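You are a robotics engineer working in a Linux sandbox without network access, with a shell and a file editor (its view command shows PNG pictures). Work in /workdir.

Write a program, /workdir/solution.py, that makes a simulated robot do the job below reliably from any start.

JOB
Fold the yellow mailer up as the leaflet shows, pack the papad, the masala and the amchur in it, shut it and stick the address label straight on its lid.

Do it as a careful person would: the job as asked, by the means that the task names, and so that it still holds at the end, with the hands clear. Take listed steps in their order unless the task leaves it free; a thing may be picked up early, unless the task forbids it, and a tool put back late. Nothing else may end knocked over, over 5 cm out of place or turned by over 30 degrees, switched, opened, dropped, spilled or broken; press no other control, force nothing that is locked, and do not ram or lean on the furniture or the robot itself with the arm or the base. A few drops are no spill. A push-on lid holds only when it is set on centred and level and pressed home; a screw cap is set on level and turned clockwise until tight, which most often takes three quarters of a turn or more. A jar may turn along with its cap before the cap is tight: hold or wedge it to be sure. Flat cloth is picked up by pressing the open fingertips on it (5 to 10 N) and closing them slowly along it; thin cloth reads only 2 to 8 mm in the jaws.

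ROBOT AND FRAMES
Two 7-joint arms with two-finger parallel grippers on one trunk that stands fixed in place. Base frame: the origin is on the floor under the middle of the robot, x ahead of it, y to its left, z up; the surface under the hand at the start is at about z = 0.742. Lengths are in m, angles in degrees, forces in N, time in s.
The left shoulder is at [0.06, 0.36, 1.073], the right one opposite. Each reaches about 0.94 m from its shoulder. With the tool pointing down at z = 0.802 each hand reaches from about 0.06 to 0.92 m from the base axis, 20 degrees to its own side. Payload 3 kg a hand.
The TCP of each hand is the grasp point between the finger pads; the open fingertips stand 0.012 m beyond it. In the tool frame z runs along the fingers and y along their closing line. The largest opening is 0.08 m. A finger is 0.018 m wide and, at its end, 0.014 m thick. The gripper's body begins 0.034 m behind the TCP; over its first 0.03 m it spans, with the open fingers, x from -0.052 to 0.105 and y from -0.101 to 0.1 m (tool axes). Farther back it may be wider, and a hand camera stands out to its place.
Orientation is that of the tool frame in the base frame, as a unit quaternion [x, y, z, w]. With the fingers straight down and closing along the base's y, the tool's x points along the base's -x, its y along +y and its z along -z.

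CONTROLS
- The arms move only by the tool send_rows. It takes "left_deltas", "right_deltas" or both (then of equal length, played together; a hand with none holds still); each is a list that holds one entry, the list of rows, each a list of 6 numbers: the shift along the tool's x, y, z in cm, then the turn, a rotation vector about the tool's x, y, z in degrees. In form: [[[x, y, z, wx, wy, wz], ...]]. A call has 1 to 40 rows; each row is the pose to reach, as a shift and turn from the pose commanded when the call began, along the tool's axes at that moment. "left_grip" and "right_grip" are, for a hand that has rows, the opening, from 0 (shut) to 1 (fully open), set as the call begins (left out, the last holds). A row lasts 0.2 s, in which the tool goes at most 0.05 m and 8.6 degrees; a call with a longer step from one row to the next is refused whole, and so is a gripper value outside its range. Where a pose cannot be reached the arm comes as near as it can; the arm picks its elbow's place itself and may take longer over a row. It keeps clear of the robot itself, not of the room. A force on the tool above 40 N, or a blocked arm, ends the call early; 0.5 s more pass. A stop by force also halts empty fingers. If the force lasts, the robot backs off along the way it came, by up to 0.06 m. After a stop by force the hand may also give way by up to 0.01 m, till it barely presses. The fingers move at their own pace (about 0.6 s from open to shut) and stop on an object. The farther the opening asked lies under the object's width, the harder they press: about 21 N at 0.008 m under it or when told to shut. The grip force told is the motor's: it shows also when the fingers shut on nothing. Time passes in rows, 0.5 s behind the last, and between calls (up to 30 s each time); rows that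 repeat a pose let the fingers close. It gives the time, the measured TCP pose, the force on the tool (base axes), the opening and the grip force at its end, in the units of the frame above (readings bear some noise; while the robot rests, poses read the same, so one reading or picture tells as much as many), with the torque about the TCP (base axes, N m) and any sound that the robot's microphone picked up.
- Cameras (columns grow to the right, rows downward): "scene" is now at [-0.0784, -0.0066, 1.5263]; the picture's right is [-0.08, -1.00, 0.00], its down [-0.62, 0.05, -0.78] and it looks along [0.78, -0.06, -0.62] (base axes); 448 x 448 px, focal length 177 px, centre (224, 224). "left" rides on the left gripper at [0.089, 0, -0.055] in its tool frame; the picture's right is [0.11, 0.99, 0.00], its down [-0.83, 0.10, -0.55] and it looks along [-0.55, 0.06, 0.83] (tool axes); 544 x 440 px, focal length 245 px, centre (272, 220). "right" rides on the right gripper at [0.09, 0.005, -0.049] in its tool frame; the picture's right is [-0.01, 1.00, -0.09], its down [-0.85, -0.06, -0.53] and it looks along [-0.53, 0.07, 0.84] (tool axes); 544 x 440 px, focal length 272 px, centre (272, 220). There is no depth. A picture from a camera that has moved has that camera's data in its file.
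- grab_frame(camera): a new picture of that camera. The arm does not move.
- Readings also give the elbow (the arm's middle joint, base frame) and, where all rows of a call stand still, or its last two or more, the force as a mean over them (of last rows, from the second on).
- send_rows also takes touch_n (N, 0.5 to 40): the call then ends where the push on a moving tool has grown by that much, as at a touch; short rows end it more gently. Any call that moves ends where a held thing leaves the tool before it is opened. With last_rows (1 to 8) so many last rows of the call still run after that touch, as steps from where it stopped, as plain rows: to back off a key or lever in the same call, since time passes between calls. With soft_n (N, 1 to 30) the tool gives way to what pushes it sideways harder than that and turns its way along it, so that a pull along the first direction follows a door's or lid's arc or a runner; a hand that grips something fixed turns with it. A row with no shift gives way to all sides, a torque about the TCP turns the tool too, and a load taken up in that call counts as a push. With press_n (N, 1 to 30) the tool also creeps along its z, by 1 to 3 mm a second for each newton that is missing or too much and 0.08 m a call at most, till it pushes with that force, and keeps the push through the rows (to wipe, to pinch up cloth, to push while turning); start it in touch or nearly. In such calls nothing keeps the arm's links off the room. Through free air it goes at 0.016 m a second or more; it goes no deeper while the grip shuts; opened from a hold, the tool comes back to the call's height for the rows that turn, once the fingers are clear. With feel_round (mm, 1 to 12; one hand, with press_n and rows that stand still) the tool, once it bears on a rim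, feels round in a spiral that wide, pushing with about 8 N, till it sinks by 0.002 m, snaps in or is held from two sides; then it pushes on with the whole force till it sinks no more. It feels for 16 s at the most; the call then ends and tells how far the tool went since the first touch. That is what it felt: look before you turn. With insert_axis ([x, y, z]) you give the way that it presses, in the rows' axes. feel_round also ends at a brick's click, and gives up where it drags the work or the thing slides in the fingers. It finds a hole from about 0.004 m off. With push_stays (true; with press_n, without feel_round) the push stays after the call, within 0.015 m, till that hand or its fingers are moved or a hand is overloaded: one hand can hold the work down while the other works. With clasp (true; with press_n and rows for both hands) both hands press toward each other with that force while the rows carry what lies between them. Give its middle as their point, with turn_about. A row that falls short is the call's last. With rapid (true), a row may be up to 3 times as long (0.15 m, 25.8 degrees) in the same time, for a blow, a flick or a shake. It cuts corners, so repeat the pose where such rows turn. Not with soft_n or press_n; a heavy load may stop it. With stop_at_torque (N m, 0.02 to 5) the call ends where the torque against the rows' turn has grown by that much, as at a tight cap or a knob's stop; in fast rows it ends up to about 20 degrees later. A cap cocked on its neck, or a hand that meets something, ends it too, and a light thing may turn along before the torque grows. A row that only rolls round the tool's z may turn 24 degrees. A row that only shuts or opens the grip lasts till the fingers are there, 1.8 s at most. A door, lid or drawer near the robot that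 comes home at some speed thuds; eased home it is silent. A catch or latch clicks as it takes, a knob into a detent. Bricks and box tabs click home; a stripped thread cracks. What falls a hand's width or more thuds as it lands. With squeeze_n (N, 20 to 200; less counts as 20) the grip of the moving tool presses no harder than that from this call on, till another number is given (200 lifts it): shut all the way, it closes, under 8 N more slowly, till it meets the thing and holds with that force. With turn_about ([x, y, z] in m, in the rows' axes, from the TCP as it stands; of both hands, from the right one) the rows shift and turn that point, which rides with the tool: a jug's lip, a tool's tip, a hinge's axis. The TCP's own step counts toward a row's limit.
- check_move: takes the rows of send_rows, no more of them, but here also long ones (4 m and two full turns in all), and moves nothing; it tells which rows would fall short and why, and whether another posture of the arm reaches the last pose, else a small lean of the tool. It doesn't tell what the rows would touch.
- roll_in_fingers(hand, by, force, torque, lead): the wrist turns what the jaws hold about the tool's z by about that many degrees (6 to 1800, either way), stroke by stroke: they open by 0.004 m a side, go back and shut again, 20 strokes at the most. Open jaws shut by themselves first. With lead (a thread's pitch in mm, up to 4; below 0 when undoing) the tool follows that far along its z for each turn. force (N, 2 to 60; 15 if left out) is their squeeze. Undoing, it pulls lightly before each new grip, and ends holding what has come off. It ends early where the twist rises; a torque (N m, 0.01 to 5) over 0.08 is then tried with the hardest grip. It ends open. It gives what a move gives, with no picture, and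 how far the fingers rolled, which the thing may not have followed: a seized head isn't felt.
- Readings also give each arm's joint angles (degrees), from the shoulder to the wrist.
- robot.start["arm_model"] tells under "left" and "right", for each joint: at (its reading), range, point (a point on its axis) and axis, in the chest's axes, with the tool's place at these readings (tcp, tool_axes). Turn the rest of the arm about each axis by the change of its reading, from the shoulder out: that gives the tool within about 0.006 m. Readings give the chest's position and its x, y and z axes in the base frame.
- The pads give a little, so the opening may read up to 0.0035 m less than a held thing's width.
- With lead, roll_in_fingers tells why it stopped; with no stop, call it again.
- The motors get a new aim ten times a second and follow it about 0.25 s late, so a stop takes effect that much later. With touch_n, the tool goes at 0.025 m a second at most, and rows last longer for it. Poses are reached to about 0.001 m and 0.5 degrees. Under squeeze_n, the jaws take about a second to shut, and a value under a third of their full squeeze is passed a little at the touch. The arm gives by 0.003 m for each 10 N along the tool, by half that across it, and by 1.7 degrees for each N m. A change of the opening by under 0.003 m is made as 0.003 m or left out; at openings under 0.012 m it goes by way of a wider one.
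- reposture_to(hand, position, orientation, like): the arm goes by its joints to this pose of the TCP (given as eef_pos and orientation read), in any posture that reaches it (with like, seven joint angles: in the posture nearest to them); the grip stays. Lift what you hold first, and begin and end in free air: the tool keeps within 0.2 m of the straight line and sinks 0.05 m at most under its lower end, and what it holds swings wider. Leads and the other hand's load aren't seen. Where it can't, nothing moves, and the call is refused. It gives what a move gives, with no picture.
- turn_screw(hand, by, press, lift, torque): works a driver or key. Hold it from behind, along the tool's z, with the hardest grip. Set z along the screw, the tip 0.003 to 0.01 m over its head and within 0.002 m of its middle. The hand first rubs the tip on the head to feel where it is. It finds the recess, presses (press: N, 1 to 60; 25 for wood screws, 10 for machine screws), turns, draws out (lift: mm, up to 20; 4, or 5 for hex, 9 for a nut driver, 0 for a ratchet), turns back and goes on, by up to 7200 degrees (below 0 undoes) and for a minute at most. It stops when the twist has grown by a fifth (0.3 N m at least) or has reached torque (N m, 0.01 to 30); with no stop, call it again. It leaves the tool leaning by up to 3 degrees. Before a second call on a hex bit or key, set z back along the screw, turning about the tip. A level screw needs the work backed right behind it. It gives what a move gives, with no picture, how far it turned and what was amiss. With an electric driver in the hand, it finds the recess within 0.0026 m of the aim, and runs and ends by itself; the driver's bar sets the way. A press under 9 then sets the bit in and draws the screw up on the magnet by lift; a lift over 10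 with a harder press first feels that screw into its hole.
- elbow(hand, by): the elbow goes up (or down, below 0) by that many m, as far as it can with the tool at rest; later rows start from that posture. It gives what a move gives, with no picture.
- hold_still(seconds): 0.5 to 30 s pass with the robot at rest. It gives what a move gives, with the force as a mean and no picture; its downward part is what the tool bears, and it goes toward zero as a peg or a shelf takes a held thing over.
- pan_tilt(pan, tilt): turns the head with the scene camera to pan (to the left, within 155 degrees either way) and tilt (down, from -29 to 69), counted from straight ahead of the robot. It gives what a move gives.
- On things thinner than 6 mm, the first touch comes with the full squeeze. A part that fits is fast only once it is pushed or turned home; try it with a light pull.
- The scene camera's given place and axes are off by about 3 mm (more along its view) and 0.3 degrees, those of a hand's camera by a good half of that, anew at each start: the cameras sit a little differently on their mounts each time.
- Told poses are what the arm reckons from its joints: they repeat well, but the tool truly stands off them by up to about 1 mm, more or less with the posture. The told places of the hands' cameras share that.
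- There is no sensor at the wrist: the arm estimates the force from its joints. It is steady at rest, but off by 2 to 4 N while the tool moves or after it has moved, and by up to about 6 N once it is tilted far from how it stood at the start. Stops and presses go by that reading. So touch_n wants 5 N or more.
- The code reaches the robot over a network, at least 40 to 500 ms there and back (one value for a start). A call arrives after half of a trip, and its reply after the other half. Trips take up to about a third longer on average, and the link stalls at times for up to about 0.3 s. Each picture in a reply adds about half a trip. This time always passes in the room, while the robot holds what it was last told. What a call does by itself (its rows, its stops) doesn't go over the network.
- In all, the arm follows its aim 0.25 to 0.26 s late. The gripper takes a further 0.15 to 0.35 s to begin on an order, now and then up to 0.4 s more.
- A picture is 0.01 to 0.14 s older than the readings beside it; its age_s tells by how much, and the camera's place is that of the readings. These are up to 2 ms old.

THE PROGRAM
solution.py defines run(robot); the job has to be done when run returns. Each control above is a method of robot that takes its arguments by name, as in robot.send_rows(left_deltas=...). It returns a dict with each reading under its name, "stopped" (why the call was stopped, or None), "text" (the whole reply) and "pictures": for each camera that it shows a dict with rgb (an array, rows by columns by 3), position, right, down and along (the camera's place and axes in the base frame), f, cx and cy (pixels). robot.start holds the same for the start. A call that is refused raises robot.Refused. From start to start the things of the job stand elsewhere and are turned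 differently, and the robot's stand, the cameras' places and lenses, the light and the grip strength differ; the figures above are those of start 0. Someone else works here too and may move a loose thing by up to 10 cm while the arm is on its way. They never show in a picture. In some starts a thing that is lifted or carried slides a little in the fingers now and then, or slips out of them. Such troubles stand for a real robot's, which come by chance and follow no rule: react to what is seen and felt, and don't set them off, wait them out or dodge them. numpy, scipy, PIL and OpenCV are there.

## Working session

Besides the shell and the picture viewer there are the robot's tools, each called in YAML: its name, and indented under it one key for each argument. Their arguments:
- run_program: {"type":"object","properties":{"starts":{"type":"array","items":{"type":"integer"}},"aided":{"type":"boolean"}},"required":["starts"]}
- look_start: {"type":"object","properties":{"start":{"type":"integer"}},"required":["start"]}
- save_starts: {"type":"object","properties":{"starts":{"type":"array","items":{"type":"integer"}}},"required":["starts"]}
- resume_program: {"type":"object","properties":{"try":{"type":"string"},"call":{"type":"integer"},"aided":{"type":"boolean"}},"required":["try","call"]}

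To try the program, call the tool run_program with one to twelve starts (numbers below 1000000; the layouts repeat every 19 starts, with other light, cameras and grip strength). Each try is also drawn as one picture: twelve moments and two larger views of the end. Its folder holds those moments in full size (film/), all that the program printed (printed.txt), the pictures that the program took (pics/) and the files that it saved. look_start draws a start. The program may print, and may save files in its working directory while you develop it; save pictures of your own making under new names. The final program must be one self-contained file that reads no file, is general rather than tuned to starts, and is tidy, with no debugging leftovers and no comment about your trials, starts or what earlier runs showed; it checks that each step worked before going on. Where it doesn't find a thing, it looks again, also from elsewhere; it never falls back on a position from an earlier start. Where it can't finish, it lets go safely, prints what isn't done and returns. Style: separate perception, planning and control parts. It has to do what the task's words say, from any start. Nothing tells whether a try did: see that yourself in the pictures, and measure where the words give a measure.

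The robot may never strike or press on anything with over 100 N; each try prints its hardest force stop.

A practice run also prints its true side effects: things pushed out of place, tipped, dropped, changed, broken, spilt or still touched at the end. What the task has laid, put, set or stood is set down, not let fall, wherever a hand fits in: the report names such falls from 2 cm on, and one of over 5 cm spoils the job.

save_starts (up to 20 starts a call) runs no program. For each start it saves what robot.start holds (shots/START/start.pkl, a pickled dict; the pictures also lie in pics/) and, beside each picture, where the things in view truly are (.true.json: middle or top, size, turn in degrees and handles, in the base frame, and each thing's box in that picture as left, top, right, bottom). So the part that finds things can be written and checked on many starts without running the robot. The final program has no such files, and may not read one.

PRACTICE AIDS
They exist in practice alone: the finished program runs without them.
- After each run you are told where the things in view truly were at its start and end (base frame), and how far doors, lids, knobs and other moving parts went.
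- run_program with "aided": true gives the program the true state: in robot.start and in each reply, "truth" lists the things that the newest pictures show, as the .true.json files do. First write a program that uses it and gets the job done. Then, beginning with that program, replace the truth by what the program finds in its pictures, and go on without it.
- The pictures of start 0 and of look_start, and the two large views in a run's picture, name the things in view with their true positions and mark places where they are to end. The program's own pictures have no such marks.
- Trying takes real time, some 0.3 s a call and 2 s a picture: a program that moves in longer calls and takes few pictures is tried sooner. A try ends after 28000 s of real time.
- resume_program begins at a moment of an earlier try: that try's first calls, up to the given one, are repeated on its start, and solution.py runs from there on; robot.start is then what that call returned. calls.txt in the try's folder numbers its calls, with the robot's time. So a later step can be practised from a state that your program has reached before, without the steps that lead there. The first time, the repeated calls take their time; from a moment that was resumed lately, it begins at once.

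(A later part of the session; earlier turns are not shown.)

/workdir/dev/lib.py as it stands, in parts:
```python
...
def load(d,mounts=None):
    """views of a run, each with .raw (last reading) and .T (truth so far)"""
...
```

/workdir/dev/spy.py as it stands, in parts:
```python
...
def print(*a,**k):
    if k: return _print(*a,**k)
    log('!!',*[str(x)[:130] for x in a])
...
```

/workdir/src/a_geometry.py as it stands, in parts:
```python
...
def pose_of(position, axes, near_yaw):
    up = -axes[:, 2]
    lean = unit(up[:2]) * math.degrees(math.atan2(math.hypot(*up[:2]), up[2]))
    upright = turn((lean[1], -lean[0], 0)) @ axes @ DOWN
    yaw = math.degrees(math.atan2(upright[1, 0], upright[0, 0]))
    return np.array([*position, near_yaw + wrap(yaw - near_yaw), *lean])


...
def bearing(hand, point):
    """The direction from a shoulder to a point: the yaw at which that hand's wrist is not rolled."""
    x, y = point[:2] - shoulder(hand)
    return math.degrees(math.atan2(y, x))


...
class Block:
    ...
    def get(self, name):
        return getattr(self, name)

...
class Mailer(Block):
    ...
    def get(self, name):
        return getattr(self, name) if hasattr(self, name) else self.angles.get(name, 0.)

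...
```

```bash
cd /workdir && python3 dev/calls.py 080_69 222 400 l | cut -c1-130 | awk 'NR<52 || NR>150'; sed -n '/== 10/,/== 11/p' runs/080_start69/log.txt | cut -c1-170; grep -m2 -o '"heard": [^,]*' runs/080_start69/raw.jsonl; grep -n "^CARD\|^RIM\|^FINGER\|^JAWS" src/*.py
```

```text
L/2 95.3 W/2 51.5 H 54.1
223 feel_table+2 l:-251.2,-22.4,0.0 F-3,-2,7 w43.7/0 b=80 f=81 rbe=80 rfe=83
224 feel_edge+4 l:-242.9,-22.3,0.5 F-3,-1,-1 w43.7/0
225 feel_edge+4 l:-242.2,-21.9,0.9 F-8,-1,-0 w42.9/0
226 roll_side+11 l:-197.8,-22.1,33.6 F-3,-1,2 w43.7/0 lfe=82 li=66 lt=13
227 roll_side+11 l:-148.6,-22.1,73.0 F-1,1,-1 w43.7/0 lbe=80 li=63 llw=2 lo=48
228 roll_side+11 l:-88.5,-22.4,66.5 F-1,1,2 w43.7/0 lbe=90 lfe=90 li=64 lo=90
229 roll_side+11 l:-83.4,-22.3,62.8 F-2,-1,2 w43.7/0 li=75 lt=15
230 roll_side+11 l:-81.4,-22.2,48.1 F1,0,1 w43.9/0 li=99
231 roll_side+11 l:-81.9,-23.0,28.8 F1,-1,1 w44.2/1 li=124 lo=88 lt=12
232 roll_side+12 l:-83.6,-20.5,25.0 F-0,2,-1 w28.6/3 M-2,4 t0 f=78 li=130 lo=90 lt=17 STOP
233 roll_side+12 l:-82.8,-21.4,24.6 F-3,2,6 w28.6/3 M-1,4 t0
234 roll_side+15 l:-82.6,-21.4,24.2 F-3,3,5 w28.9/4 M-1,6 t0
235 clicks+3 l:-91.6,-20.3,21.9 F-5,2,5 w9.1/27 M-1,6 t0 li=123 lt=55
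236 lock+12 l:-90.9,-21.2,21.6 F-0,2,4 w12.2/5 M-1,6 t0 li=121 lt=53
237 clicks+3 l:-95.3,-21.2,17.6 F6,1,8 w12.2/5 M-3,6 t0 lt=58
238 clicks+3 l:-95.2,-21.2,13.1 F0,-3,27 w12.5/6 M-3,6 t0 f=80
239 clicks+3 l:-98.2,-22.0,13.1 F5,0,1 w12.7/6 M-5,5 t0 lt=60
240 clicks+3 l:-98.2,-21.7,12.7 F-2,-5,27 w13.0/7 M-5,5 t0 li=119
241 clicks+3 l:-98.1,-22.0,12.9 F3,2,-0 w12.5/6 M-5,5 t0
242 clicks+3 l:-97.8,-21.8,12.6 F-7,-6,31 w13.0/7 M-5,5 t0 li=117 lt=63
243 clicks+3 l:-99.3,-21.9,13.5 F5,1,-0 w12.7/7 M-6,5 t0
244 clicks+3 l:-99.0,-21.7,12.5 F-4,-4,26 w13.0/8 M-6,5 t0
245 clicks+3 l:-99.7,-22.3,13.6 F4,1,-1 w13.0/8 M-7,4 t0
246 clicks+3 l:-99.8,-21.8,12.3 F-3,-5,26 w13.5/8 M-7,5 t0 li=114 lt=66
247 clicks+3 l:-100.6,-21.8,14.4 F5,1,-0 w12.7/36 M-7,4 t1
248 clicks+3 l:-100.6,-20.8,12.4 F-3,-3,27 w12.7/36 M-7,5 t0
249 lock+19 l:-100.1,-20.9,12.7 F2,0,1 w17.7/1 M-7,5 t0 lt=63
250 lock+20 l:-93.0,-22.0,18.8 F-3,1,-3 w18.5/3 M-7,5 t2 f=82 lt=55
251 clicks+3 l:-94.6,-20.2,18.8 F-4,2,-3 w9.1/36 M-4,6 t3 li=121 lt=59 ro=2
252 lock+12 l:-94.8,-22.3,19.5 F-2,-0,-2 w12.2/2 M-5,5 t1 lt=56
253 clicks+3 l:-100.0,-21.7,15.1 F7,0,4 w12.5/4 M-8,5 t0 lt=60
254 clicks+3 l:-100.0,-21.7,12.1 F-1,-5,26 w13.0/6 M-8,5 t0 li=112 lt=68
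255 clicks+3 l:-102.3,-22.2,13.1 F6,0,-1 w13.0/5 M-9,4 t0
256 clicks+3 l:-102.3,-21.4,12.0 F-1,-5,26 w13.3/7 M-9,4 t0 li=110 lt=70
257 clicks+3 l:-102.1,-22.0,12.3 F2,1,-0 w13.0/5 M-9,4 t0
258 clicks+3 l:-101.6,-21.7,12.0 F-5,-7,27 w13.5/7 M-9,4 t0 li=108 lt=72
259 clicks+3 l:-102.7,-21.6,13.4 F3,1,-0 w13.0/5 M-10,5 t0
260 clicks+3 l:-102.7,-21.6,11.7 F-4,-4,24 w13.3/6 M-10,5 t0 lt=74
261 clicks+3 l:-103.7,-21.8,13.4 F4,2,0 w13.3/7 M-11,5 t0
262 clicks+3 l:-103.7,-21.3,11.4 F-3,-3,26 w13.5/8 M-11,5 t0 li=104 lt=76
263 clicks+3 l:-104.7,-22.6,13.3 F4,2,0 w13.5/7 M-12,4 t1
264 clicks+3 l:-104.6,-21.3,11.1 F-5,-4,24 w13.0/34 M-11,5 t0 li=102 lt=78
265 lock+19 l:-104.5,-21.1,11.4 F-0,1,2 w17.7/0 M-11,5 t0 li=104 lt=75
266 lock+20 l:-96.0,-21.5,19.3 F-3,1,-2 w18.2/2 M-9,5 t6 f=89 li=100 lt=80 CLICK
267 clicks+3 l:-97.0,-20.8,19.0 F-5,2,1 w9.4/36 M-6,6 t7
268 lock+12 l:-96.3,-21.8,20.1 F-0,1,1 w13.3/0 M-6,6 t6
269 clicks+3 l:-104.1,-22.4,12.6 F2,-1,2 w13.5/0 M-11,5 t1 li=103 lt=77
270 clicks+3 l:-104.2,-21.5,9.8 F-2,-5,23 w12.5/8 M-11,5 t0 li=88 lt=92
271 clicks+3 l:-106.5,-21.7,12.9 F2,-0,1 w12.5/8 M-13,5 t1
272 clicks+3 l:-106.0,-21.4,9.8 F-5,-3,21 w12.7/8 M-12,5 t0
372 lock+20 l:-103.2,-22.2,19.7 F1,-1,0 w17.4/0 M-14,6 t0
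373 clicks+3 l:-103.1,-21.8,20.2 F2,-1,1 w9.4/36 M-11,6 t0 li=89
374 lock+12 l:-103.0,-21.6,20.4 F1,-2,0 w15.3/0 M-11,6 t0 lt=90
375 clicks+3 l:-110.6,-22.2,12.7 F1,-1,-0 w15.6/0 M-16,5 t0 li=92 lt=89
376 clicks+3 l:-109.1,-21.9,9.6 F-1,-4,19 w15.3/0 M-16,5 t0 li=86 lt=94
377 clicks+3 l:-112.7,-21.9,13.0 F1,-0,0 w15.6/0 M-19,5 t0 lt=93
378 clicks+3 l:-111.3,-21.8,9.3 F-3,-3,20 w15.6/1 M-19,5 t0 lt=94
379 clicks+3 l:-111.2,-22.2,12.5 F1,-0,-0 w15.3/0 M-18,5 t0
380 clicks+3 l:-110.1,-21.5,9.3 F-4,-5,20 w16.1/2 M-18,5 t0
381 clicks+3 l:-112.1,-21.9,13.3 F0,-1,-0 w15.3/0 M-19,5 t0
382 clicks+3 l:-110.9,-21.7,9.3 F-4,-4,21 w16.1/2 M-19,5 t0
383 clicks+3 l:-113.4,-22.3,13.3 F1,-1,1 w15.3/0 M-20,7 t0
384 clicks+3 l:-111.7,-21.6,9.2 F-3,-7,19 w16.1/3 M-20,7 t0
385 clicks+3 l:-113.8,-21.9,13.0 F1,-1,0 w15.6/0 M-20,7 t0
386 clicks+3 l:-112.6,-21.4,9.2 F-0,-4,17 w16.1/2 M-20,7 t0
387 lock+19 l:-112.8,-21.3,9.5 F2,-1,-0 w21.6/0 M-19,6 t0
388 lock+20 l:-102.2,-22.1,19.9 F0,-2,-1 w21.6/0 M-16,6 t0
389 roll_side+19 l:-140.4,-21.7,73.9 F0,1,-1 w44.5/0 M-7,8 t0
390 withdraw+6 l:-140.7,-21.9,143.7 F2,-0,-1 w44.5/0 M-7,8 t0
391 withdraw+6 l:-140.5,-21.7,257.4 F1,-0,-1 w44.5/0 M-7,8 t0 b=89
392 withdraw+11 l:-140.3,-21.7,257.3 F1,0,0 w44.5/0 M-7,8 t0
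393 withdraw+11 l:-179.5,-26.6,270.1 F1,-0,-1 w80.1/0 M-7,8 t0
394 watch+6 l:-179.5,-26.5,269.9 F2,-0,-1 w80.1/0 M-7,8 t0
398 reposture+5 l:-175.9,-27.5,270.0 F2,1,0 w80.1/0
399 ready+5 l:-229.7,-40.0,120.3 F1,1,-0 w80.1/0
== 10 @209 t=443 roll_side
[213] ready -0.2,1.2,-0.0 q0.68
[222] roll_side 0.6,1.4,0.0 q0.69
  table -0.4
  edge 1.7
[232] STOP ['roll_side+12'] in row 5 (left hand): the held thing left the tool; the commanded p
[266] ## ['lock+20', 'roll_side+18'] heard click
!! While trying to roll the left wall over: the left wall does not click home
[397] watch -0.9,1.4,-0.2 q0.76 lo=90/90
== 11 @397 t=824 roll_side
"heard": "click"
"heard": "click"
src/a_geometry.py:29:FINGER = 0.014                      # thickness of a finger
src/a_geometry.py:30:JAWS = 0.08                         # widest opening
src/a_geometry.py:31:CARD = 0.003                        # thickness of the mailer's card
src/a_geometry.py:32:RIM = 0.0066                        # width of the strip on top of a double wall
```

```bash
cd /workdir && python3 dev/calls.py 080_58 403 470 lrj | cut -c1-220 | grep -v "withdraw\|watch\|fold_wing"; sed -n '/== 15/,$p' runs/080_start58/log.txt | cut -c1-170; python3 - <<'P'
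import pickle
for i in range(2,17):
    d=pickle.load(open(f'/workdir/runs/080_start58/state{i}.pkl','rb')); b=d['box']; print(i,round(b['x'],3),round(b['y'],3),round(b['yaw'],1), d['stations'].round(2).tolist() if i==2 else '')
P
```

```text
L/2 88.1 W/2 54.9 H 63.8
403 reposture+5 l:-180.5,-21.5,269.8 F0,-2,-1 w79.7/0 j-81,45,110,137,-42,73,15 r:179.1,-36.8,269.9 F-0,-1,1 w80.0/0 j-54,24,84,119,-28,66,-27 li=99 lo=90 lt=81 l=4 ri=99 ro=90 rt=80
404 ready+5 l:-229.8,-39.8,120.3 F1,-1,1 w79.7/0 j-81,38,90,153,-60,46,32 r:230.0,-40.2,119.8 F1,0,-0 w80.0/0 j-44,33,61,128,-43,44,-16 f=90
408 hold_wall+2 l:-69.4,-35.3,65.5 F1,-0,1 w79.7/0 j-36,41,60,138,-106,29,98 r:230.2,-41.2,120.0 F2,-0,1 w80.0/0 j-44,33,61,128,-43,44,-16 b=89 lbe=90
409 bear+9 l:-69.1,-35.4,62.9 F-0,-0,2 w79.7/0 j-36,41,59,138,-107,30,98 r:230.2,-41.2,119.9 F2,-0,1 w80.0/0 j-44,33,61,128,-43,44,-16
410 bear+9 l:-69.3,-35.5,60.9 F0,-2,3 w80.0/0 j-36,42,59,138,-107,30,98 r:230.2,-41.2,120.0 F2,-0,1 w80.0/0 j-44,33,61,128,-43,44,-16
411 bear+9 l:-68.9,-35.6,59.8 F-1,-1,8 w79.7/0 j-36,42,59,138,-108,29,99 r:230.2,-41.3,120.0 F2,-0,1 w80.0/0 j-44,33,61,128,-43,44,-16
412 hold_wall+4 l:-68.8,-34.4,59.9 F1,-4,8 w80.0/0 j-36,42,59,138,-108,29,98 r:230.2,-41.3,120.0 F2,-0,1 w80.0/0 j-44,33,61,128,-43,44,-16
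413 bear+9 l:-68.5,-34.1,59.4 F-4,-4,18 w79.7/0 j-36,42,59,138,-109,28,99 r:230.1,-41.5,120.2 F2,-0,1 w80.0/0 j-44,33,61,128,-43,44,-16
419 wait+1 l:-68.7,-33.8,59.1 F-3,-3,17 w79.7/0 j-36,42,59,138,-109,28,99 r:79.0,25.7,84.3 F3,1,2 w80.0/0 j-32,54,57,120,-21,21,10
422 leave_wall+1 l:-230.5,-40.2,120.7 F2,-2,1 w79.7/0 j-82,36,90,154,-58,43,31 r:191.5,19.9,85.7 F0,2,-1 w80.0/0 j-46,56,60,118,-20,33,1
428 reposture+5 l:-181.2,-23.1,270.1 F2,-1,-2 w79.7/0 j21,-14,1,140,1,58,-19 r:178.4,-37.2,269.8 F1,1,0 w80.0/0 j-54,24,84,119,-27,65,-28
429 reposture+5 l:-181.1,-22.8,269.9 F1,-2,-1 w79.7/0 j21,-14,1,140,1,58,-19 r:178.5,-36.9,269.5 F-1,1,1 w80.0/0 j18,4,5,120,-2,60,-45
430 ready+5 l:-230.3,-40.2,120.0 F2,-2,2 w79.7/0 j18,-3,0,158,-0,25,-10 r:229.9,-39.5,119.8 F0,0,-0 w80.0/0 j15,16,3,131,-2,34,-44
434 hold_wall+2 l:-230.4,-39.7,120.2 F2,-2,2 w79.7/0 j18,-3,0,158,-0,25,-10 r:69.0,-33.3,66.4 F-0,1,4 w80.0/0 j9,28,27,136,30,-3,-48 M0,4 t0 l=8 rbe=90
435 bear+9 l:-230.5,-39.7,120.2 F1,-2,2 w79.7/0 j18,-3,0,158,-0,25,-10 r:69.3,-33.6,63.6 F0,-1,4 w80.0/0 j9,29,27,136,30,-3,-48 M1,6 t0 l=10
436 bear+9 l:-230.5,-39.7,120.2 F1,-2,2 w79.7/0 j18,-3,0,158,-0,25,-10 r:69.2,-33.7,61.3 F1,-2,4 w80.0/0 j9,29,28,135,30,-4,-48 M1,7 t0
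437 bear+9 l:-230.5,-39.6,120.1 F2,-2,2 w79.7/0 j18,-3,0,158,-0,25,-10 r:69.2,-33.8,57.9 F-0,0,1 w80.0/0 j9,30,27,135,30,-4,-48 M1,7 t0 l=4
438 bear+9 l:-230.5,-39.6,120.1 F1,-2,2 w79.7/0 j18,-3,0,158,-0,25,-10 r:69.5,-33.5,55.7 F1,1,1 w80.0/0 j9,30,27,135,30,-4,-48 M1,7 t0
447 reposture+5 l:-184.5,-18.4,270.0 F0,-1,-1 w79.7/0 j21,-14,1,140,1,58,-19 r:173.4,-56.1,270.5 F2,1,2 w80.0/0 j18,4,6,120,-2,60,-45
448 ready+5 l:-229.4,-39.7,119.9 F0,-0,-1 w79.7/0 j18,-4,2,159,0,25,-5 r:229.7,-39.7,120.2 F0,-1,2 w80.0/0 j17,19,0,126,0,36,-49
452 hold_wall+2 l:-229.9,-39.2,120.2 F-0,-0,-1 w79.7/0 j18,-4,2,159,0,25,-5 r:69.5,-33.5,65.8 F2,1,2 w80.0/0 j8,29,27,133,32,1,-53 M0,5 t0 l=8
453 bear+9 l:-230.0,-39.2,120.2 F-0,-0,-1 w79.7/0 j18,-4,2,159,0,25,-5 r:69.3,-33.9,64.1 F2,1,5 w80.0/0 j8,29,27,133,32,-0,-54 M0,5 t0
454 hold_wall+4 l:-230.0,-39.2,120.2 F-0,-0,-1 w79.7/0 j18,-4,2,159,0,25,-5 r:69.2,-31.1,63.9 F1,-0,4 w80.0/0 j8,30,27,132,32,0,-53 M1,7 t0 rlw=94
455 bear+9 l:-229.8,-39.1,120.1 F-0,-0,-1 w79.7/0 j18,-4,2,159,0,25,-5 r:69.4,-31.6,57.6 F0,1,1 w80.0/0 j8,30,27,132,32,-0,-54 M0,10 t0 l=3 rlw=93
464 reposture+5 l:-184.0,-4.6,270.1 F1,-4,-1 w79.7/0 j21,-12,0,139,1,58,-19 r:169.0,-74.9,269.8 F1,-1,3 w80.0/0 j16,5,8,119,-2,60,-45 rfe=90
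465 ready+5 l:-229.8,-39.7,120.2 F2,-2,0 w79.7/0 j18,-4,3,159,0,25,2 r:229.8,-40.2,119.8 F1,-1,3 w80.0/0 j17,23,0,119,-0,38,-54
469 hold_wall+2 l:-230.1,-38.8,120.2 F1,-2,0 w79.7/0 j18,-4,3,159,0,25,2 r:68.7,-34.8,66.3 F-1,1,4 w80.0/0 j8,30,26,129,32,4,-60 M0,4 t0 l=8
470 bear+9 l:-230.2,-38.9,120.2 F1,-2,0 w79.7/0 j18,-4,3,159,0,25,2 r:68.8,-34.8,63.6 F2,-2,4 w80.0/0 j7,31,26,129,32,4,-60 M1,5 t0 l=10
== 15 @402 t=820 fold_wing
[407] ready 0.1,-0.1,-0.5 q0.75 lr=81/90 li=99/90 rr=80/90 ri=99/90
[416] fold_wing -0.2,-0.5,-0.7 q0.74 lr=80/90 li=99/90 rr=80/90
[427] watch 0.2,0.5,-0.3 q0.72 rw=92/93 lr=80/90 li=99/90 rr=81/90 ri=99/90
== 16 @427 t=870 fold_wing
[433] ready 0.1,0.3,-0.5 q0.70 lr=80/90 li=99/90 rr=81/90 ri=99/90
!! While trying to fold in the left wing: found nothing to hold down
[446] watch -0.4,-0.2,-0.1 q0.71 lw=-1/-1 lr=80/90 li=99/90 rr=81/90 ri=99/90
[451] ready -0.7,-0.1,-0.2 q0.68 lr=80/90 li=99/90 rr=81/90 ri=99/90
!! While trying to fold in the left wing: found nothing to hold down
[463] watch -0.7,-0.0,-0.3 q0.67 lw=-1/-1 lr=80/90 li=99/90 rr=81/90
[468] ready -0.8,0.0,-0.5 q0.66 lr=80/90 li=99/90 rr=81/90 ri=99/90
!! While trying to fold in the left wing: found nothing to hold down
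[482] watch -0.2,0.1,-0.3 q0.70 lw=-1/-1 lr=80/90 li=99/90 rr=81/90
FAILED fold in the left wing
2 0.55 -0.05 -104.2 [[0.54, 0.03, -75.0], [0.54, 0.03, -75.0]]
3 0.538 0.026 -76.3 
4 0.539 0.026 -75.6 
5 0.536 0.027 -74.3 
6 0.536 0.027 -74.3 
7 0.536 0.026 -74.2 
8 0.537 0.026 -74.3 
9 0.538 0.027 -74.6 
10 0.538 0.027 -74.6 
11 0.536 0.032 -72.1 
12 0.537 0.034 -72.4 
13 0.537 0.034 -72.3 
14 0.537 0.032 -72.6 
15 0.537 0.032 -72.5 
16 0.539 0.032 -72.7 
```

```bash
cd /workdir && sed -n '/== 19/,$p' runs/080_start70/log.txt | cut -c1-200; python3 - <<'P'
import json
exec(open('/workdir/src/a_geometry.py').read())
for l in open('/workdir/runs/080_start70/raw.jsonl'):
    r=json.loads(l)
    if 558<=r['n']<=574 and 'right_eef_pos' in r and r['call']!='grab_frame':
        p=pose_of(np.array(r['right_eef_pos']),Rotation.from_quat(r['right_orientation']).as_matrix(),bearing('right',np.array(r['right_eef_pos']))-r['right_joint angles'][6])
        print(r['n'],r['where'][0],p.round(3),r['right_joint angles'],r['right_force'],r['right_gripper_width'])
P
cat src/d_3pack.py | sed -n '60,170p'
```

```text
== 19 @550 t=990 turn_box
== 20 @550 t=990 take_label
[554] ready -0.0,-0.2,-0.1 q0.68 lr=83/90 li=96/90
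[562] STOP ['take_label+18'] in row 2 (right hand): the force on the tool passed its limit at 47
[565] ## ['take_label+19'] right hand out of reach, row 1 (row 1: joint 2, 7 at its end (1 is at the shoulder); short by 0.001 m and 4.0 degrees)
[566] ## ['take_label+19'] right hand out of reach, row 1 (row 1: joint 2, 7 at its end (1 is at the shoulder); short by 0.002 m and 6.0 degrees)
[567] ## ['take_label+19'] right hand out of reach, row 1 (row 1: joint 2, 7 at its end (1 is at the shoulder); short by 0.002 m and 7.0 degrees)
[568] ## ['take_label+19'] right hand out of reach, row 1 (row 1: joint 2, 7 at its end (1 is at the shoulder); short by 0.002 m and 6.0 degrees)
[569] ## ['take_label+19'] right hand out of reach, row 1 (row 1: joint 2, 7 at its end (1 is at the shoulder); short by 0.002 m and 7.0 degrees)
[570] ## ['take_label+19'] right hand out of reach, row 1 (row 1: joint 2, 7 at its end (1 is at the shoulder); short by 0.002 m and 7.0 degrees)
[571] ## ['take_label+19'] right hand out of reach, row 1 (row 1: joint 2, 7 at its end (1 is at the shoulder); short by 0.002 m and 7.0 degrees)
[572] ## ['take_label+19'] right hand out of reach, row 1 (row 1: joint 2, 7 at its end (1 is at the shoulder); short by 0.002 m and 7.0 degrees)
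[573] ## ['take_label+19'] right hand out of reach, row 1 (row 1: joint 2, 7 at its end (1 is at the shoulder); short by 0.002 m and 7.0 degrees)
!! While trying to take the label: an arm does not reach
[583] ready -0.1,-0.3,0.1 q0.70 lr=83/90 li=96/90
!! While trying to take the label: the label is not where it was
[595] ready 0.1,-0.1,0.1 q0.68 lr=83/90 li=96/90
!! While trying to take the label: the label is not where it was
FAILED take the label
559 take_label+13 [ 0.636 -0.283  0.987 38.759  6.303  4.892] [-54.5, 39.5, 74.6, 108.4, -42.4, 74.2, -2.9] [0.2, -0.9, -0.6] 0.08
560 reposture+5 [  0.556  -0.25    0.936 248.778 -51.195  19.961] [18.2, 1.4, -1.6, 145.1, -113.9, 33.4, -128.0] [2.4, -0.7, 2.3] 0.08
561 take_label+16 [  0.603  -0.269   0.817 248.705 -51.142  19.978] [21.2, 25.0, -6.9, 132.3, -129.5, 36.1, -109.1] [1.1, -1.1, 0.5] 0.0285
562 take_label+18 [  0.605  -0.269   0.821 248.637 -51.696  20.129] [21.3, 24.6, -7.0, 132.3, -129.4, 36.4, -109.3] [1.8, -2.2, 1.0] 0.0004
563 take_label+19 [  0.604  -0.27    0.881  99.694 -51.303  20.07 ] [4.7, 15.1, 8.5, 136.0, -123.9, 35.5, 27.9] [1.9, -1.2, -0.8] 0.0004
564 take_label+19 [  0.602  -0.27    0.941 -48.332 -51.378  19.92 ] [-73.2, 93.3, 88.4, 147.5, -148.3, 95.6, 118.7] [2.9, -2.7, 1.4] 0.0004
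565 take_label+19 [  0.602  -0.27    0.943 -52.032 -51.388  19.646] [-73.8, 98.7, 88.4, 148.0, -151.4, 97.7, 118.5] [3.5, -1.4, -0.1] 0.0004
566 take_label+19 [  0.604  -0.271   0.944 -51.976 -51.313  19.451] [-73.8, 98.7, 88.7, 147.9, -151.1, 97.6, 118.3] [2.5, -0.8, 0.3] 0.0004
567 take_label+19 [  0.603  -0.271   0.945 -52.496 -51.142  19.513] [-73.7, 98.9, 88.9, 147.8, -150.9, 97.9, 118.6] [3.1, -1.4, -0.8] 0.0004
568 take_label+19 [  0.604  -0.272   0.945 -52.496 -51.142  19.513] [-73.9, 98.8, 88.9, 147.8, -150.9, 97.8, 118.5] [3.0, -1.7, 0.1] 0.0004
569 take_label+19 [  0.604  -0.272   0.946 -52.496 -51.142  19.513] [-73.9, 98.8, 89.0, 147.9, -150.8, 97.8, 118.5] [3.5, -1.4, -0.2] 0.0004
570 take_label+19 [  0.604  -0.274   0.946 -52.727 -50.89   19.245] [-74.2, 99.1, 89.1, 147.8, -150.6, 97.4, 118.5] [2.6, -0.7, 1.4] 0.0004
571 take_label+19 [  0.605  -0.274   0.947 -52.727 -50.89   19.245] [-74.3, 99.1, 89.2, 147.7, -150.5, 97.3, 118.3] [1.9, -1.7, 0.0] 0.0004
572 take_label+19 [  0.605  -0.274   0.947 -52.727 -50.89   19.245] [-74.2, 99.1, 89.2, 147.7, -150.5, 97.3, 118.3] [1.9, -1.6, 0.0] 0.0004
573 take_label+19 [  0.605  -0.275   0.948 -52.957 -51.214  18.99 ] [-74.6, 99.1, 89.3, 147.8, -150.6, 96.9, 118.5] [1.7, -2.0, -0.7] 0.0004
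574 withdraw+6 [  0.606  -0.275   1.001 -52.957 -51.162  19.098] [-73.4, 94.7, 97.3, 147.2, -141.5, 97.9, 118.5] [2.2, -1.5, -0.1] 0.0004


LABEL_LEAN = 55                         # the fingers come at the label from aslant, one above it and one below
LABEL_GRIP = 0.0255                     # from the label's middle to the fingertips
LABEL_U = 0.12                          # where the leaflet shows the label, as a share of the mailer's length


def slanted(block, point, roll, drop=0., lean=LABEL_LEAN):
    """The fingers pointing along a block's v axis and down, the hand's camera to one side (roll is 1 or -1)."""
    return at(block, point, 90 * roll, (0, -lean), (0, drop * roll, 0))


def label_pick_way(label, roll, lean):
    return [slanted(label, (0, -LABEL_GRIP - back, 0.003 + z), roll, lean=lean)
            for back, z in ((0.05, 0.12), (0.035, 0), (0, 0), (0, 0.15))]


def label_pose(box, roll, v, z, drop=0.):
    return slanted(box, (LABEL_U * box.length, v, box.height + 0.002 + z), roll, drop)


def label_lay_way(box, roll):
    """Brings the label's drooping far end to its place on the lid, then lowers the held end about it."""
    free = LABEL_GRIP + LABEL_SIZE[1] / 2 - 0.0005
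    arc = [(0.0345 - math.sqrt(free ** 2 - z ** 2) + 0.074 * (0.04 - z), z)
           for z in (0.04, 0.035, 0.03, 0.025, 0.02, 0.016, 0.013)]
    return [label_pose(box, roll, v, z) for v, z in [(-0.02, 0.16), (-0.015, 0.05)] + arc]


def label_frame(box, pose):
    """The origin and the axes of the plane in which the label droops from the fingers over the box."""
    across, ahead = rz(box.yaw)[:, 0], tool_axes(pose)[:, 2]
    return tip_of(pose), np.c_[across, ahead, np.cross(across, ahead)] @ turn((-4, 0, 0))


def label_correction(box, pose, held):
    """What to add to the hand's poses when the label has turned in the fingers."""
    tip, axes = label_frame(box, pose)
    back = turn(-held.yaw * axes[:, 2])
    middle = tip + axes @ (held.x, held.y, 0)
    return pose_of(tip + LABEL_GRIP * axes[:, 1] + back @ (pose[:3] - middle), back @ tool_axes(pose), pose[3]) - pose


def label_place(box):
    return Block(*box.to_base((LABEL_U * box.length, 0, box.height + 0.001)), box.yaw, *LABEL_SIZE)


def label_leave_way(box, roll):
    """Draws the lower finger out from under the label."""
    return [label_pose(box, roll, v, z, 0.003) for v, z in ((-0.0245, 0.013), (-0.04, 0.013), (-0.06, 0.013), (-0.09, 0.16))]


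def dab_pose(box, v, z, lean=0):
    """The left hand's fingertips over the label."""
    return at(box, (LABEL_U * box.length, v, box.height + 0.002 + z), -160, (-0.22 * lean, lean))


def plan_posture(arm, way, obstacles):
    """The joint angles at the first pose from which an arm follows a way best: (cost, joints)."""
    best, tried = (math.inf, None), []
    for turned, swung, rolled, wound in itertools.product((-40, 0, 40), (-50, 0, 50), (-120, -40, 40, 120), (-130, 30)):
        joints = first = arm.reach(way[0], np.array([turned, 30., swung, 125, rolled, 55, wound]))
        if first is None or any(np.abs(first - other).max() < 15 for other in tried):
            continue
        tried.append(first)
        cost = 0
        for pose in way:
            joints = arm.reach(pose, joints)
            if joints is None:
                break
            margin = np.minimum(joints - arm.range[:, 0], arm.range[:, 1] - joints).min()
            gap = min(ball_gap(block, arm.balls(joints)) for block in obstacles)
            cost = max(cost, (shortfall(margin, 30) / 12) ** 2 + (shortfall(gap, 0.05) / 0.02) ** 2 + (joints[2] / 90) ** 2)
        else:
            best = min(best, (cost, first), key=lambda option: option[0])
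    return best


def turning_poses(box, change, height):
    """Both hands' poses, pressing on the rims of the side walls, as the shut box is turned on the spot."""
    return {hand: [at(box.but(yaw=box.yaw + angle), (s * box.length / 2, 0, box.height - 0.001 + height), s * 90, (s * 12, 0))
                   for angle in np.linspace(0, change, 8)] for hand, s in SIGN.items()}


def plan_laying(arm, box, room, roll):
    laying = label_lay_way(box, roll)
    return plan_posture(arm, [laying[0], laying[-1]] + label_leave_way(box, roll)[2:], (room.table, room.feeder, box))


def plan_turning(arm, box, room):
    """How far to turn the box for labelling: the wrist cannot point the fingers straight away from the shoulder."""
    return next((change for change in (0, -15, -25) if plan_laying(arm, box.but(yaw=box.yaw + change), room, 1)[0] < 3), -35)


def plan_label(arm, label, box, room):
    """Which way round the hand takes the label: (cost, roll, way for taking it, posture at the start of that way)."""
    plans = []
    for roll in (1, -1):
        extra, _ = plan_laying(arm, box, room, roll)
        for lean in (LABEL_LEAN, 42):
            way = label_pick_way(label, roll, lean)
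            cost, taking = plan_posture(arm, way, (room.table, room.feeder, box))
            plans.append((cost + extra + (LABEL_LEAN - lean) / 4, roll, way, taking))
    return min(plans, key=lambda plan: plan[0])
```

```bash
cd /workdir && sed -n 25,265p src/a_geometry.py
```

```text
CAMERAS = HANDS + ('scene',)
OTHER = {'left': 'right', 'right': 'left'}
SIGN = {'left': -1, 'right': 1}     # the side of the mailer (its u axis) on which a hand works
TIP = 0.0127                        # from the TCP to the end of the fingers
FINGER = 0.014                      # thickness of a finger
JAWS = 0.08                         # widest opening
CARD = 0.003                        # thickness of the mailer's card
RIM = 0.0066                        # width of the strip on top of a double wall
UP = np.array([0., 0., 1.])
DOWN = np.diag([-1., 1., -1.])
SQUARE = np.array([[-1, -1], [1, -1], [1, 1], [-1, 1]]) / 2


def unit(v):
    v = np.asarray(v, float)
    return v / np.maximum(np.linalg.norm(v, axis=-1, keepdims=True), 1e-12)


def cs(angle):
    return math.cos(math.radians(angle)), math.sin(math.radians(angle))


def wrap(angle, period=360):
    return (angle + period / 2) % period - period / 2


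def turn(vector):
    """The rotation matrix of a rotation vector given in degrees."""
    size = math.hypot(*vector)
    if size < 1e-9:
        return np.eye(3)
    x, y, z = (part / size for part in vector)
    cross = np.array([[0, -z, y], [z, 0, -x], [-y, x, 0]])
    c, s = cs(size)
    return np.eye(3) + s * cross + (1 - c) * cross @ cross


def rz(angle):
    return turn((0, 0, angle))


def tool_axes(pose):
    """A hand's pose is [x, y, z, yaw, lean toward x, lean toward y]; these are its tool axes."""
    return turn((-pose[5], pose[4], 0)) @ rz(pose[3]) @ DOWN


def pose_of(position, axes, near_yaw):
    up = -axes[:, 2]
    lean = unit(up[:2]) * math.degrees(math.atan2(math.hypot(*up[:2]), up[2]))
    upright = turn((lean[1], -lean[0], 0)) @ axes @ DOWN
    yaw = math.degrees(math.atan2(upright[1, 0], upright[0, 0]))
    return np.array([*position, near_yaw + wrap(yaw - near_yaw), *lean])


def tip_pose(point, yaw, lean=(0, 0), offset=(0, 0, 0)):
    """The pose that brings the middle of the fingers' end, plus an offset in tool axes, to a point."""
    pose = np.array([0, 0, 0, yaw, *lean], float)
    pose[:3] = point - tool_axes(pose) @ (np.add(offset, (0, 0, TIP)))
    return pose


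def tip_of(pose):
    return pose[:3] + tool_axes(pose)[:, 2] * TIP


def shifted(pose, by):
    return pose + np.r_[by, 0, 0, 0]


def raised(pose, by):
    return shifted(pose, by * UP)


def shoulder(hand):
    return np.array([0.06, -0.36 * SIGN[hand]])


def bearing(hand, point):
    """The direction from a shoulder to a point: the yaw at which that hand's wrist is not rolled."""
    x, y = point[:2] - shoulder(hand)
    return math.degrees(math.atan2(y, x))


def lift(flat, z):
    """Points of the plane, at a height."""
    flat = np.asarray(flat, float)
    return np.concatenate([flat, np.full(flat.shape[:-1] + (1,), z)], -1)


def hand_balls(pose, opening):
    """Balls (middle and radius) that cover a hand."""
    balls = [(0, s * (opening / 2 + y), z, r) for s in (-1, 1) for y, z, r in ((.007, .003, .015), (.017, -.022, .019))]
    balls += [(0, y, -0.066, 0.037) for y in (-0.072, -0.036, 0, 0.036, 0.072)]
    balls += [(-0.04, 0, -0.063, 0.026), (0.055, 0, -0.085, 0.016), (0.094, 0, -0.063, 0.024)]
    balls += [(0, 0, -z, 0.052) for z in (0.13, 0.18, 0.23)]
    balls = np.array(balls)
    balls[:, :3] = balls[:, :3] @ tool_axes(pose).T + pose[:3]
    return balls


class ArmModel:
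    """The kinematics of one arm."""

    def __init__(self, told, chest):
        self.zero, self.range = np.array(told['at']), np.array(told['range'])
        self.points = np.array(told['point'] + [told['tcp']]) + chest
        self.axes, self.tool = unit(told['axis']), np.array(told['tool_axes']).T

    def place(self, joints):
        """The places of the joints and the TCP, the joints' axes, and the tool's axes."""
        turned, shift, points, axes = np.eye(3), np.zeros(3), [], []
        for point, axis, angle in zip(self.points, self.axes, joints - self.zero):
            points.append(turned @ point + shift)
            axes.append(turned @ axis)
            step = turn(axis * angle)
            turned, shift = turned @ step, shift + turned @ (point - step @ point)
        return np.array(points + [turned @ self.points[-1] + shift]), np.array(axes), turned @ self.tool

    def reach(self, pose, joints, elbow=None):
        """The joint angles nearest to `joints` that give a pose, or None.

        `elbow` is how far the elbow is to stand to the left of the line from the shoulder to the wrist.
        """
        for _ in range(40):
            points, axes, tool = self.place(joints)
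            error = np.r_[pose[:3] - points[-1], Rotation.from_matrix(tool_axes(pose) @ tool.T).as_rotvec()]
            slope = np.vstack([np.cross(axes, points[-1] - points[:-1]).T, axes.T])
            if elbow is not None:
                left = unit(np.cross(UP, points[5] - points[0]))
                error = np.r_[error, elbow - (points[3] - points[0]) @ left]
                slope = np.vstack([slope, np.cross(axes, points[3] - points[:-1]) @ left * (np.arange(7) < 3)])
            if np.abs(error).max() < 1e-3:
                return joints
            step = np.degrees(slope.T @ np.linalg.solve(slope @ slope.T + 1e-4 * np.eye(len(error)), error))
            joints = np.clip(joints + step * min(1, 25 / np.abs(step).max()), *self.range.T)
        return None

    def balls(self, joints):
        """Balls that cover the arm from the shoulder to the wrist."""
        points = self.place(joints)[0]
        return lift(np.vstack([np.linspace(points[0], points[3], 5), np.linspace(points[3], points[5], 8)[1:]]), 0.08)


@dataclass
class Block:
    """An upright cuboid: the middle of its foot, its turn and its size."""
    x: float
    y: float
    z: float
    yaw: float
    length: float
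    width: float
    height: float

    @property
    def origin(self):
        return np.array([self.x, self.y, self.z])

    def to_base(self, points):
        return np.asarray(points, float) @ rz(self.yaw).T + self.origin

    def to_local(self, points):
        return (np.asarray(points, float) - self.origin) @ rz(self.yaw)

    def corners(self, z=0.):
        return self.to_base(lift(SQUARE * (self.length, self.width), z))

    def gap(self, points):
        """How far points of the plane lie outside the footprint; negative inside."""
        out = np.abs((points[..., :2] - (self.x, self.y)) @ rz(self.yaw)[:2, :2]) - (self.length / 2, self.width / 2)
        return np.linalg.norm(np.maximum(out, 0), axis=-1) + np.minimum(out.max(-1), 0)

    def slabs(self):
        """Name -> (outline half way through the thickness, vector from there to one face)."""
        return {'body': (self.corners(self.height / 2), UP * self.height / 2)}

    def get(self, name):
        return getattr(self, name)

    def but(self, **values):
        return replace(self, **values)


@dataclass
class Mailer(Block):
    """The mailer: its floor and its hinge angles. Its u axis points right, its v axis toward the lid."""
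    angles: dict = field(default_factory=dict)

    def get(self, name):
        return getattr(self, name) if hasattr(self, name) else self.angles.get(name, 0.)

    def but(self, **values):
        hinges = {name: values.pop(name) for name in list(values) if not hasattr(self, name)}
        return replace(self, angles={**self.angles, **hinges}, **values)

    def pattern(self):
        """Panel name -> (parent, point on its hinge, direction away from it, outline) on the flat blank."""
        a, b, h = self.length / 2, self.width / 2, self.height
        wing, flap, ear = h - 0.0095, 0.9 * h - 0.002, 0.9 * b + 0.001
        e, w, f = a - 0.003, a - 0.0105, a - 0.0153
        v1, v2 = b + h, 3 * b + h - 0.002
        u1, u2, u3 = a + h, a + h + RIM, a + 2 * h + RIM - 0.002

        def band(u, low, high):
            return [(-u, low), (u, low), (u, high), (-u, high)]

        corner = [(f + 0.025 * (c - 1), v2 + flap + 0.025 * (s - 1)) for c, s in map(cs, (0, 22.5, 45, 67.5, 90))]
        panels = {
            'floor': (None, (0, 0), (1, 0), band(a, -b, b)),
            'front': ('floor', (0, -b), (0, -1), band(e, 0.0004 - v1, -b)),
            'back': ('floor', (0, b), (0, 1), band(e, b, v1)),
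            'lid': ('back', (0, v1), (0, 1), band(w, v1, v2)),
            'flap': ('lid', (0, v2), (0, 1), [(-f, v2), (f, v2)] + corner + [(-u, v) for u, v in corner[::-1]])}
        ear_shape = [(e, b + 0.002), (e + ear - 0.004, b + 0.0025), (e + ear, b + 0.0065), (e + ear, b + 0.69 * h),
                     (e + 0.47 * ear, v1 - 0.004), (e, v1 - 0.003)]
        curve = [(0, 0.003), (0.2, 0.005), (0.45, 0.012), (0.7, 0.024), (0.88, 0.036), (1, 0.047)]
        wing_shape = [(w + k * wing, v1 + d) for k, d in curve] + [(w + wing, v2 - 0.0075 - wing / 3), (w, v2 - 0.0075)]
        for side, s in SIGN.items():
            def add(name, parent, hinge, shape, t=1):
                panels[f'{side}_{name}'] = parent, (s * hinge, 0), (s, 0), [(s * u, t * v) for u, v in shape][::s * t]
            add('outer', 'floor', a, [(a, -b - 0.0015), (u1, -b - 0.0015), (u1, b + 0.0015), (a, b + 0.0015)])
            add('rim', side + '_outer', u1, [(u1, CARD - b), (u2, CARD - b), (u2, b - CARD), (u1, b - CARD)])
            add('inner', side + '_rim', u2, [(u2, CARD - b), (u3, 0.006 - b), (u3, b - 0.006), (u2, b - CARD)])
            add('front_ear', 'front', e, ear_shape, -1)
            add('back_ear', 'back', e, ear_shape)
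            add('wing', 'lid', w, wing_shape)
        return panels

    def carried_by(self, name):
        """A panel and all that hang on it."""
        return sum((self.carried_by(other) for other, (parent, *_) in self.pattern().items() if parent == name), [name])

    def slabs(self):
        placed, out = {None: (rz(self.yaw), self.origin)}, {}
        for name, (parent, at, away, outline) in self.pattern().items():
            axes, origin = placed[parent]
            at = np.array([*at, CARD / 2])
            fold = turn((self.get(name) * away[1], -self.get(name) * away[0], 0))
            axes, origin = placed[name] = axes @ fold, origin + axes @ (at - fold @ at)
            out[name] = lift(outline, CARD / 2) @ axes.T + origin, axes[:, 2] * CARD / 2
        return out
```

```bash
cd /workdir && python3 - <<'P'
import itertools
L=[l.split() for l in open('runs/079_start57/calls.txt')]
o=[]
for k,g in itertools.groupby(L[235:],key=lambda l:l[3]):
    g=list(g); o.append(f'{g[0][0]}:{k[:4]}x{len(g)}')
print(' '.join(o))
P
cat > tmp/locks.py <<'P'
import json,glob,sys,pickle,re
import numpy as np
for d in sorted(glob.glob('/workdir/runs/0[6-9]*')):
    if int(d.split('/')[-1][:3])<int(sys.argv[1]): continue
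    try: R=[json.loads(l) for l in open(d+'/raw.jsonl') if 'lock+' in l[:3000] or 'roll_side+' in l]
    except Exception: continue
    if not R: continue
    try: b=pickle.load(open(sorted(glob.glob(d+'/state*.pkl'))[-1],'rb'))['box']
    except Exception: continue
    cur=None; out=[]
    for r in R:
        w=' '.join(r['where'])
        if r['call']!='send_rows': continue
        T={t['name'].replace('yellow mailer ',''):t for t in r.get('truth',[])}
        if 'feel_table+2' in w:
            hand='left' if r['left_eef_pos'][2]<r['right_eef_pos'][2] else 'right'; cur=[hand[0].upper()]; out.append(cur)
        if cur is None: continue
        lt=T.get(hand+' wall top',{}).get('now')
        if 'lock+7' in w: cur.append(f"|{r[hand+'_gripper_width']*1e3:.1f}")
        if w.startswith('lock+12'): cur.append(f"w{r[hand+'_gripper_width']*1e3:.1f}:")
        if 'lock+15' in w: cur.append(f"{lt:.0f}" if lt is not None else '.')
        if 'heard' in r: cur.append('CL'+re.search(r'(lock|side)\+(\d+)',w).group(2))
    for c in out: print(d.split('/')[-1].replace('start',''),f"H{b['height']*1e3:.0f}",' '.join(c)[:150])
P
python3 tmp/locks.py 72
```

```text
236:sendx2 238:holdx1 239:sendx5 244:grabx3 247:sendx1 248:grabx3 251:sendx6 257:grabx3 260:sendx187 447:grabx6 453:repox1 454:sendx1 455:grabx3 458:sendx6 464:grabx3 467:sendx15 482:grabx6 488:repox1 489:sendx1 490:grabx3 493:sendx6 499:grabx3 502:sendx13 515:grabx6 521:sendx4
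072_13 H55 L |8.9 w13.2: 62 68 75 80 CL15
072_13 H55 R |17.2 w21.1: |9.2 w13.2: 71 70 70 70 70 92 CL15
072_2 H54 L |8.7 w13.3: 63 69 78 CL14
072_2 H54 R |9.3 w13.6: 70 95 CL15
072_25 H60 L |8.8 w13.0: 63 67 71 76 82 CL15
072_25 H60 R |8.8 w13.0: 70 92 CL15
072_26 H62 L |10.6 w14.8: 56 62 67 69 69 69 |9.0 w12.0: 69 72 75 79 CL14
072_26 H62 R |19.6 w23.6: |18.8 w20.8: |17.0 w19.4: |14.0 w16.6: |9.2 w13.2: CL14
072_27 H56 L |9.6 w14.0: 63 70 79 CL14
072_27 H56 R |13.5 w16.4: |9.9 w14.8: 70 81 CL15
072_31 H54 L |10.0 w14.4: 59 65 73 80 CL15
072_31 H54 R |9.0 w13.6: 95 CL15
072_33 H61 L |9.0 w13.4: 61 66 70 75 80 CL15
072_33 H61 R |18.3 w21.8: |9.2 w13.2: 70 70 69 70 69 69 95 CL15
072_35 H58 L |8.8 w13.2: 63 68 74 80 CL15
072_35 H58 R |9.1 w13.3: 70 80 CL15
072_37 H54 L |10.1 w14.3: 63 70 80 CL15
072_37 H54 R |13.6 w18.3: |9.7 w13.9: 66 90 CL15
073_21 H54 L |9.2 w13.3: 60 67 76 86 CL15
073_21 H54 R |9.2 w13.6: 70 95 CL15
073_22 H56 L |8.6 w12.9: 63 69 76 83 CL15
073_22 H56 R |9.4 w13.7: 70 95 CL15
073_29 H61 L |9.0 w13.6: 63 67 72 78 83 CL15
073_29 H61 R |20.1 w23.9: |19.5 w23.2: |18.6 w20.8: |9.9 w13.9: 71 70 70 70 70 69 |9.3 w14.6: 70 70 70 70 69 95 CL15
073_30 H56 L |8.7 w13.3: 63 67 72 76 80 CL15
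073_30 H56 R |19.1 w21.5: |9.3 w13.6: 71 70 70 95 CL15
073_34 H53 L |8.7 w13.2: 65 72 83 CL15
073_34 H53 R |9.1 w11.5: 95 CL15
073_36 H58 L |9.0 w13.4: 63 68 76 83 CL15
073_36 H58 R |10.6 w13.4: 71 |9.0 w13.4: 70 95 CL15
073_38 H63 L
073_38 H63 L
073_38 H63 L
073_4 H64 L |10.9 w16.2: 52 56 59 58 63 67 69 |9.0 w12.0: 69 70 74 77 80 CL15
073_4 H64 R
073_4 H64 R
073_4 H64 R
073_41 H56 L |9.0 w13.4: 63 67 70 72 76 79 CL15
073_41 H56 R |9.3 w13.4: 80 89 CL15
073_7 H63 L |8.9 w12.9: 63 67 72 77 82 CL15
073_7 H63 R |10.0 w14.4: 70 83 CL15
074_28 H60 L |9.0 w13.3: 61 65 70 73 76 80 CL15
074_28 H60 R |16.8 w19.1: |9.4 CL7
074_32 H55 L |8.8 w13.0: 63 68 76 84 CL15
074_32 H55 R |9.1 w13.3: 87 CL15
074_34 H53 L |8.8 w13.2: 64 71 80 CL15
074_34 H53 R |8.8 w13.6: 72 95 CL15
074_38 H63 L |9.2 w13.5: 63 65 69 71 73 76 |8.9 w14.2: 78 81 CL15
074_38 H63 R |19.5 w23.4: |18.2 w20.1: |15.8 w19.5: |13.5 w15.8: |9.2 w13.2: 95 CL15
074_39 H64 L |8.7 w13.0: 61 65 70 73 79 82 CL15
074_39 H64 R |8.8 w13.0: 70 80 CL15
074_4 H64 L |9.0 w13.4: 60 63 68 72 76 81 CL15
074_4 H64 R |17.8 w19.8: |9.1 w13.1: CL14
074_44 H60 L |8.8 w13.0: 62 67 72 78 82 CL15
074_44 H60 R |8.8 w13.1: 70 95 CL15
074_46 H56 L |8.7 w13.4: 63 70 79 CL14
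074_46 H56 R |14.0 w17.9: |9.2 w13.4: 71 76 95 CL15
074_50 H54 L |13.4 w17.5: |8.9 w14.4: 60 66 72 77 80 CL15
074_50 H54 R |9.1 w13.2: 70 95 CL15
074_54 H58 L |8.6 w13.1: 62 67 75 80 CL15
074_54 H58 R |9.2 w13.1: 70 81 CL15
074_56 H54 L |8.7 w13.3: 64 71 80 CL15
074_56 H54 R |9.3 w13.3: 71 86 CL15
077_21 H54 L |9.0 56 60 65 69 72 76 79 CL15
077_21 H54 R |9.2 70 95 CL15
077_30 H56 L |9.0 60 64 70 73 76 80 CL15
077_30 H56 R |16.8 |9.3 71 80 95 CL15
077_36 H58 L |9.0 60 65 63 |9.0 69 72 |9.0 70 |9.0 69 68 |9.0 69 69 74 80 CL15
077_36 H58 R |9.0 70 90 CL15
077_4 H64 L |9.0 60 63 68 72 77 82 CL15
077_4 H64 R |17.9 |15.4 |9.1 70 69 70 69 95 CL15
077_43 H58 L |9.0 62 66 71 75 80 CL14
077_43 H58 R |19.0 |9.2 70 70 71 70 69 95 CL15
078_26 H62 L |10.0 59 64 68 70 75 |9.2 70 76 80 CL15
078_26 H62 R |10.0 70 95 CL15
078_36 H58 L |9.0 63 70 78 85 CL15
078_36 H58 R |9.3 94 CL15
078_4 H65 L |9.0 61 64 67 69 71 72 |9.0 69 75 69 78 80 CL15
078_4 H65 R |17.3 |9.1 70 69 69 70 70 69 91 CL15
078_43 H58 L |10.1 62 67 72 78 82 CL15
078_43 H58 R |18.8 |9.2 70 70 70 70 69 95 CL15
080_57 H63 L |8.6 w13.0: 60 62 66 68 69 69 |8.6 w14.0: 71 76 79 CL14
080_57 H63 R |2.9
080_58 H64 L |9.0 w13.1: 61 65 70 73 76 80 CL15
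080_58 H64 R |15.0 w19.2: |9.3 CL7
080_67 H61 L |8.8 w13.3: 60 63 67 71 72 73 |8.8 w14.0: 76 80 CL14
080_67 H61 R |9.1 w13.6: 70 95 CL15
080_68 H56 L |8.8 w13.3: 63 69 77 85 CL15
080_68 H56 R |9.1 w13.3: 70 82 CL15
080_69 H54 L |9.1 w12.2: 58 61 63 64 66 66 |9.1 w12.2: 68 70 72 74 76 78 CL20 |9.4 w13.3: 92 94 94 94 94 94 |9.4 w14.3: 94 94 94 94 94 95 |9.4 w13.5: 94 94 93 |9
080_69 H54 R |9.1 w13.5: 76 |9.1 w13.5: 95 CL15
080_70 H55 L |9.0 w13.3: 63 67 74 80 CL15
080_70 H55 R |9.0 w13.7: 83 CL15 95
```

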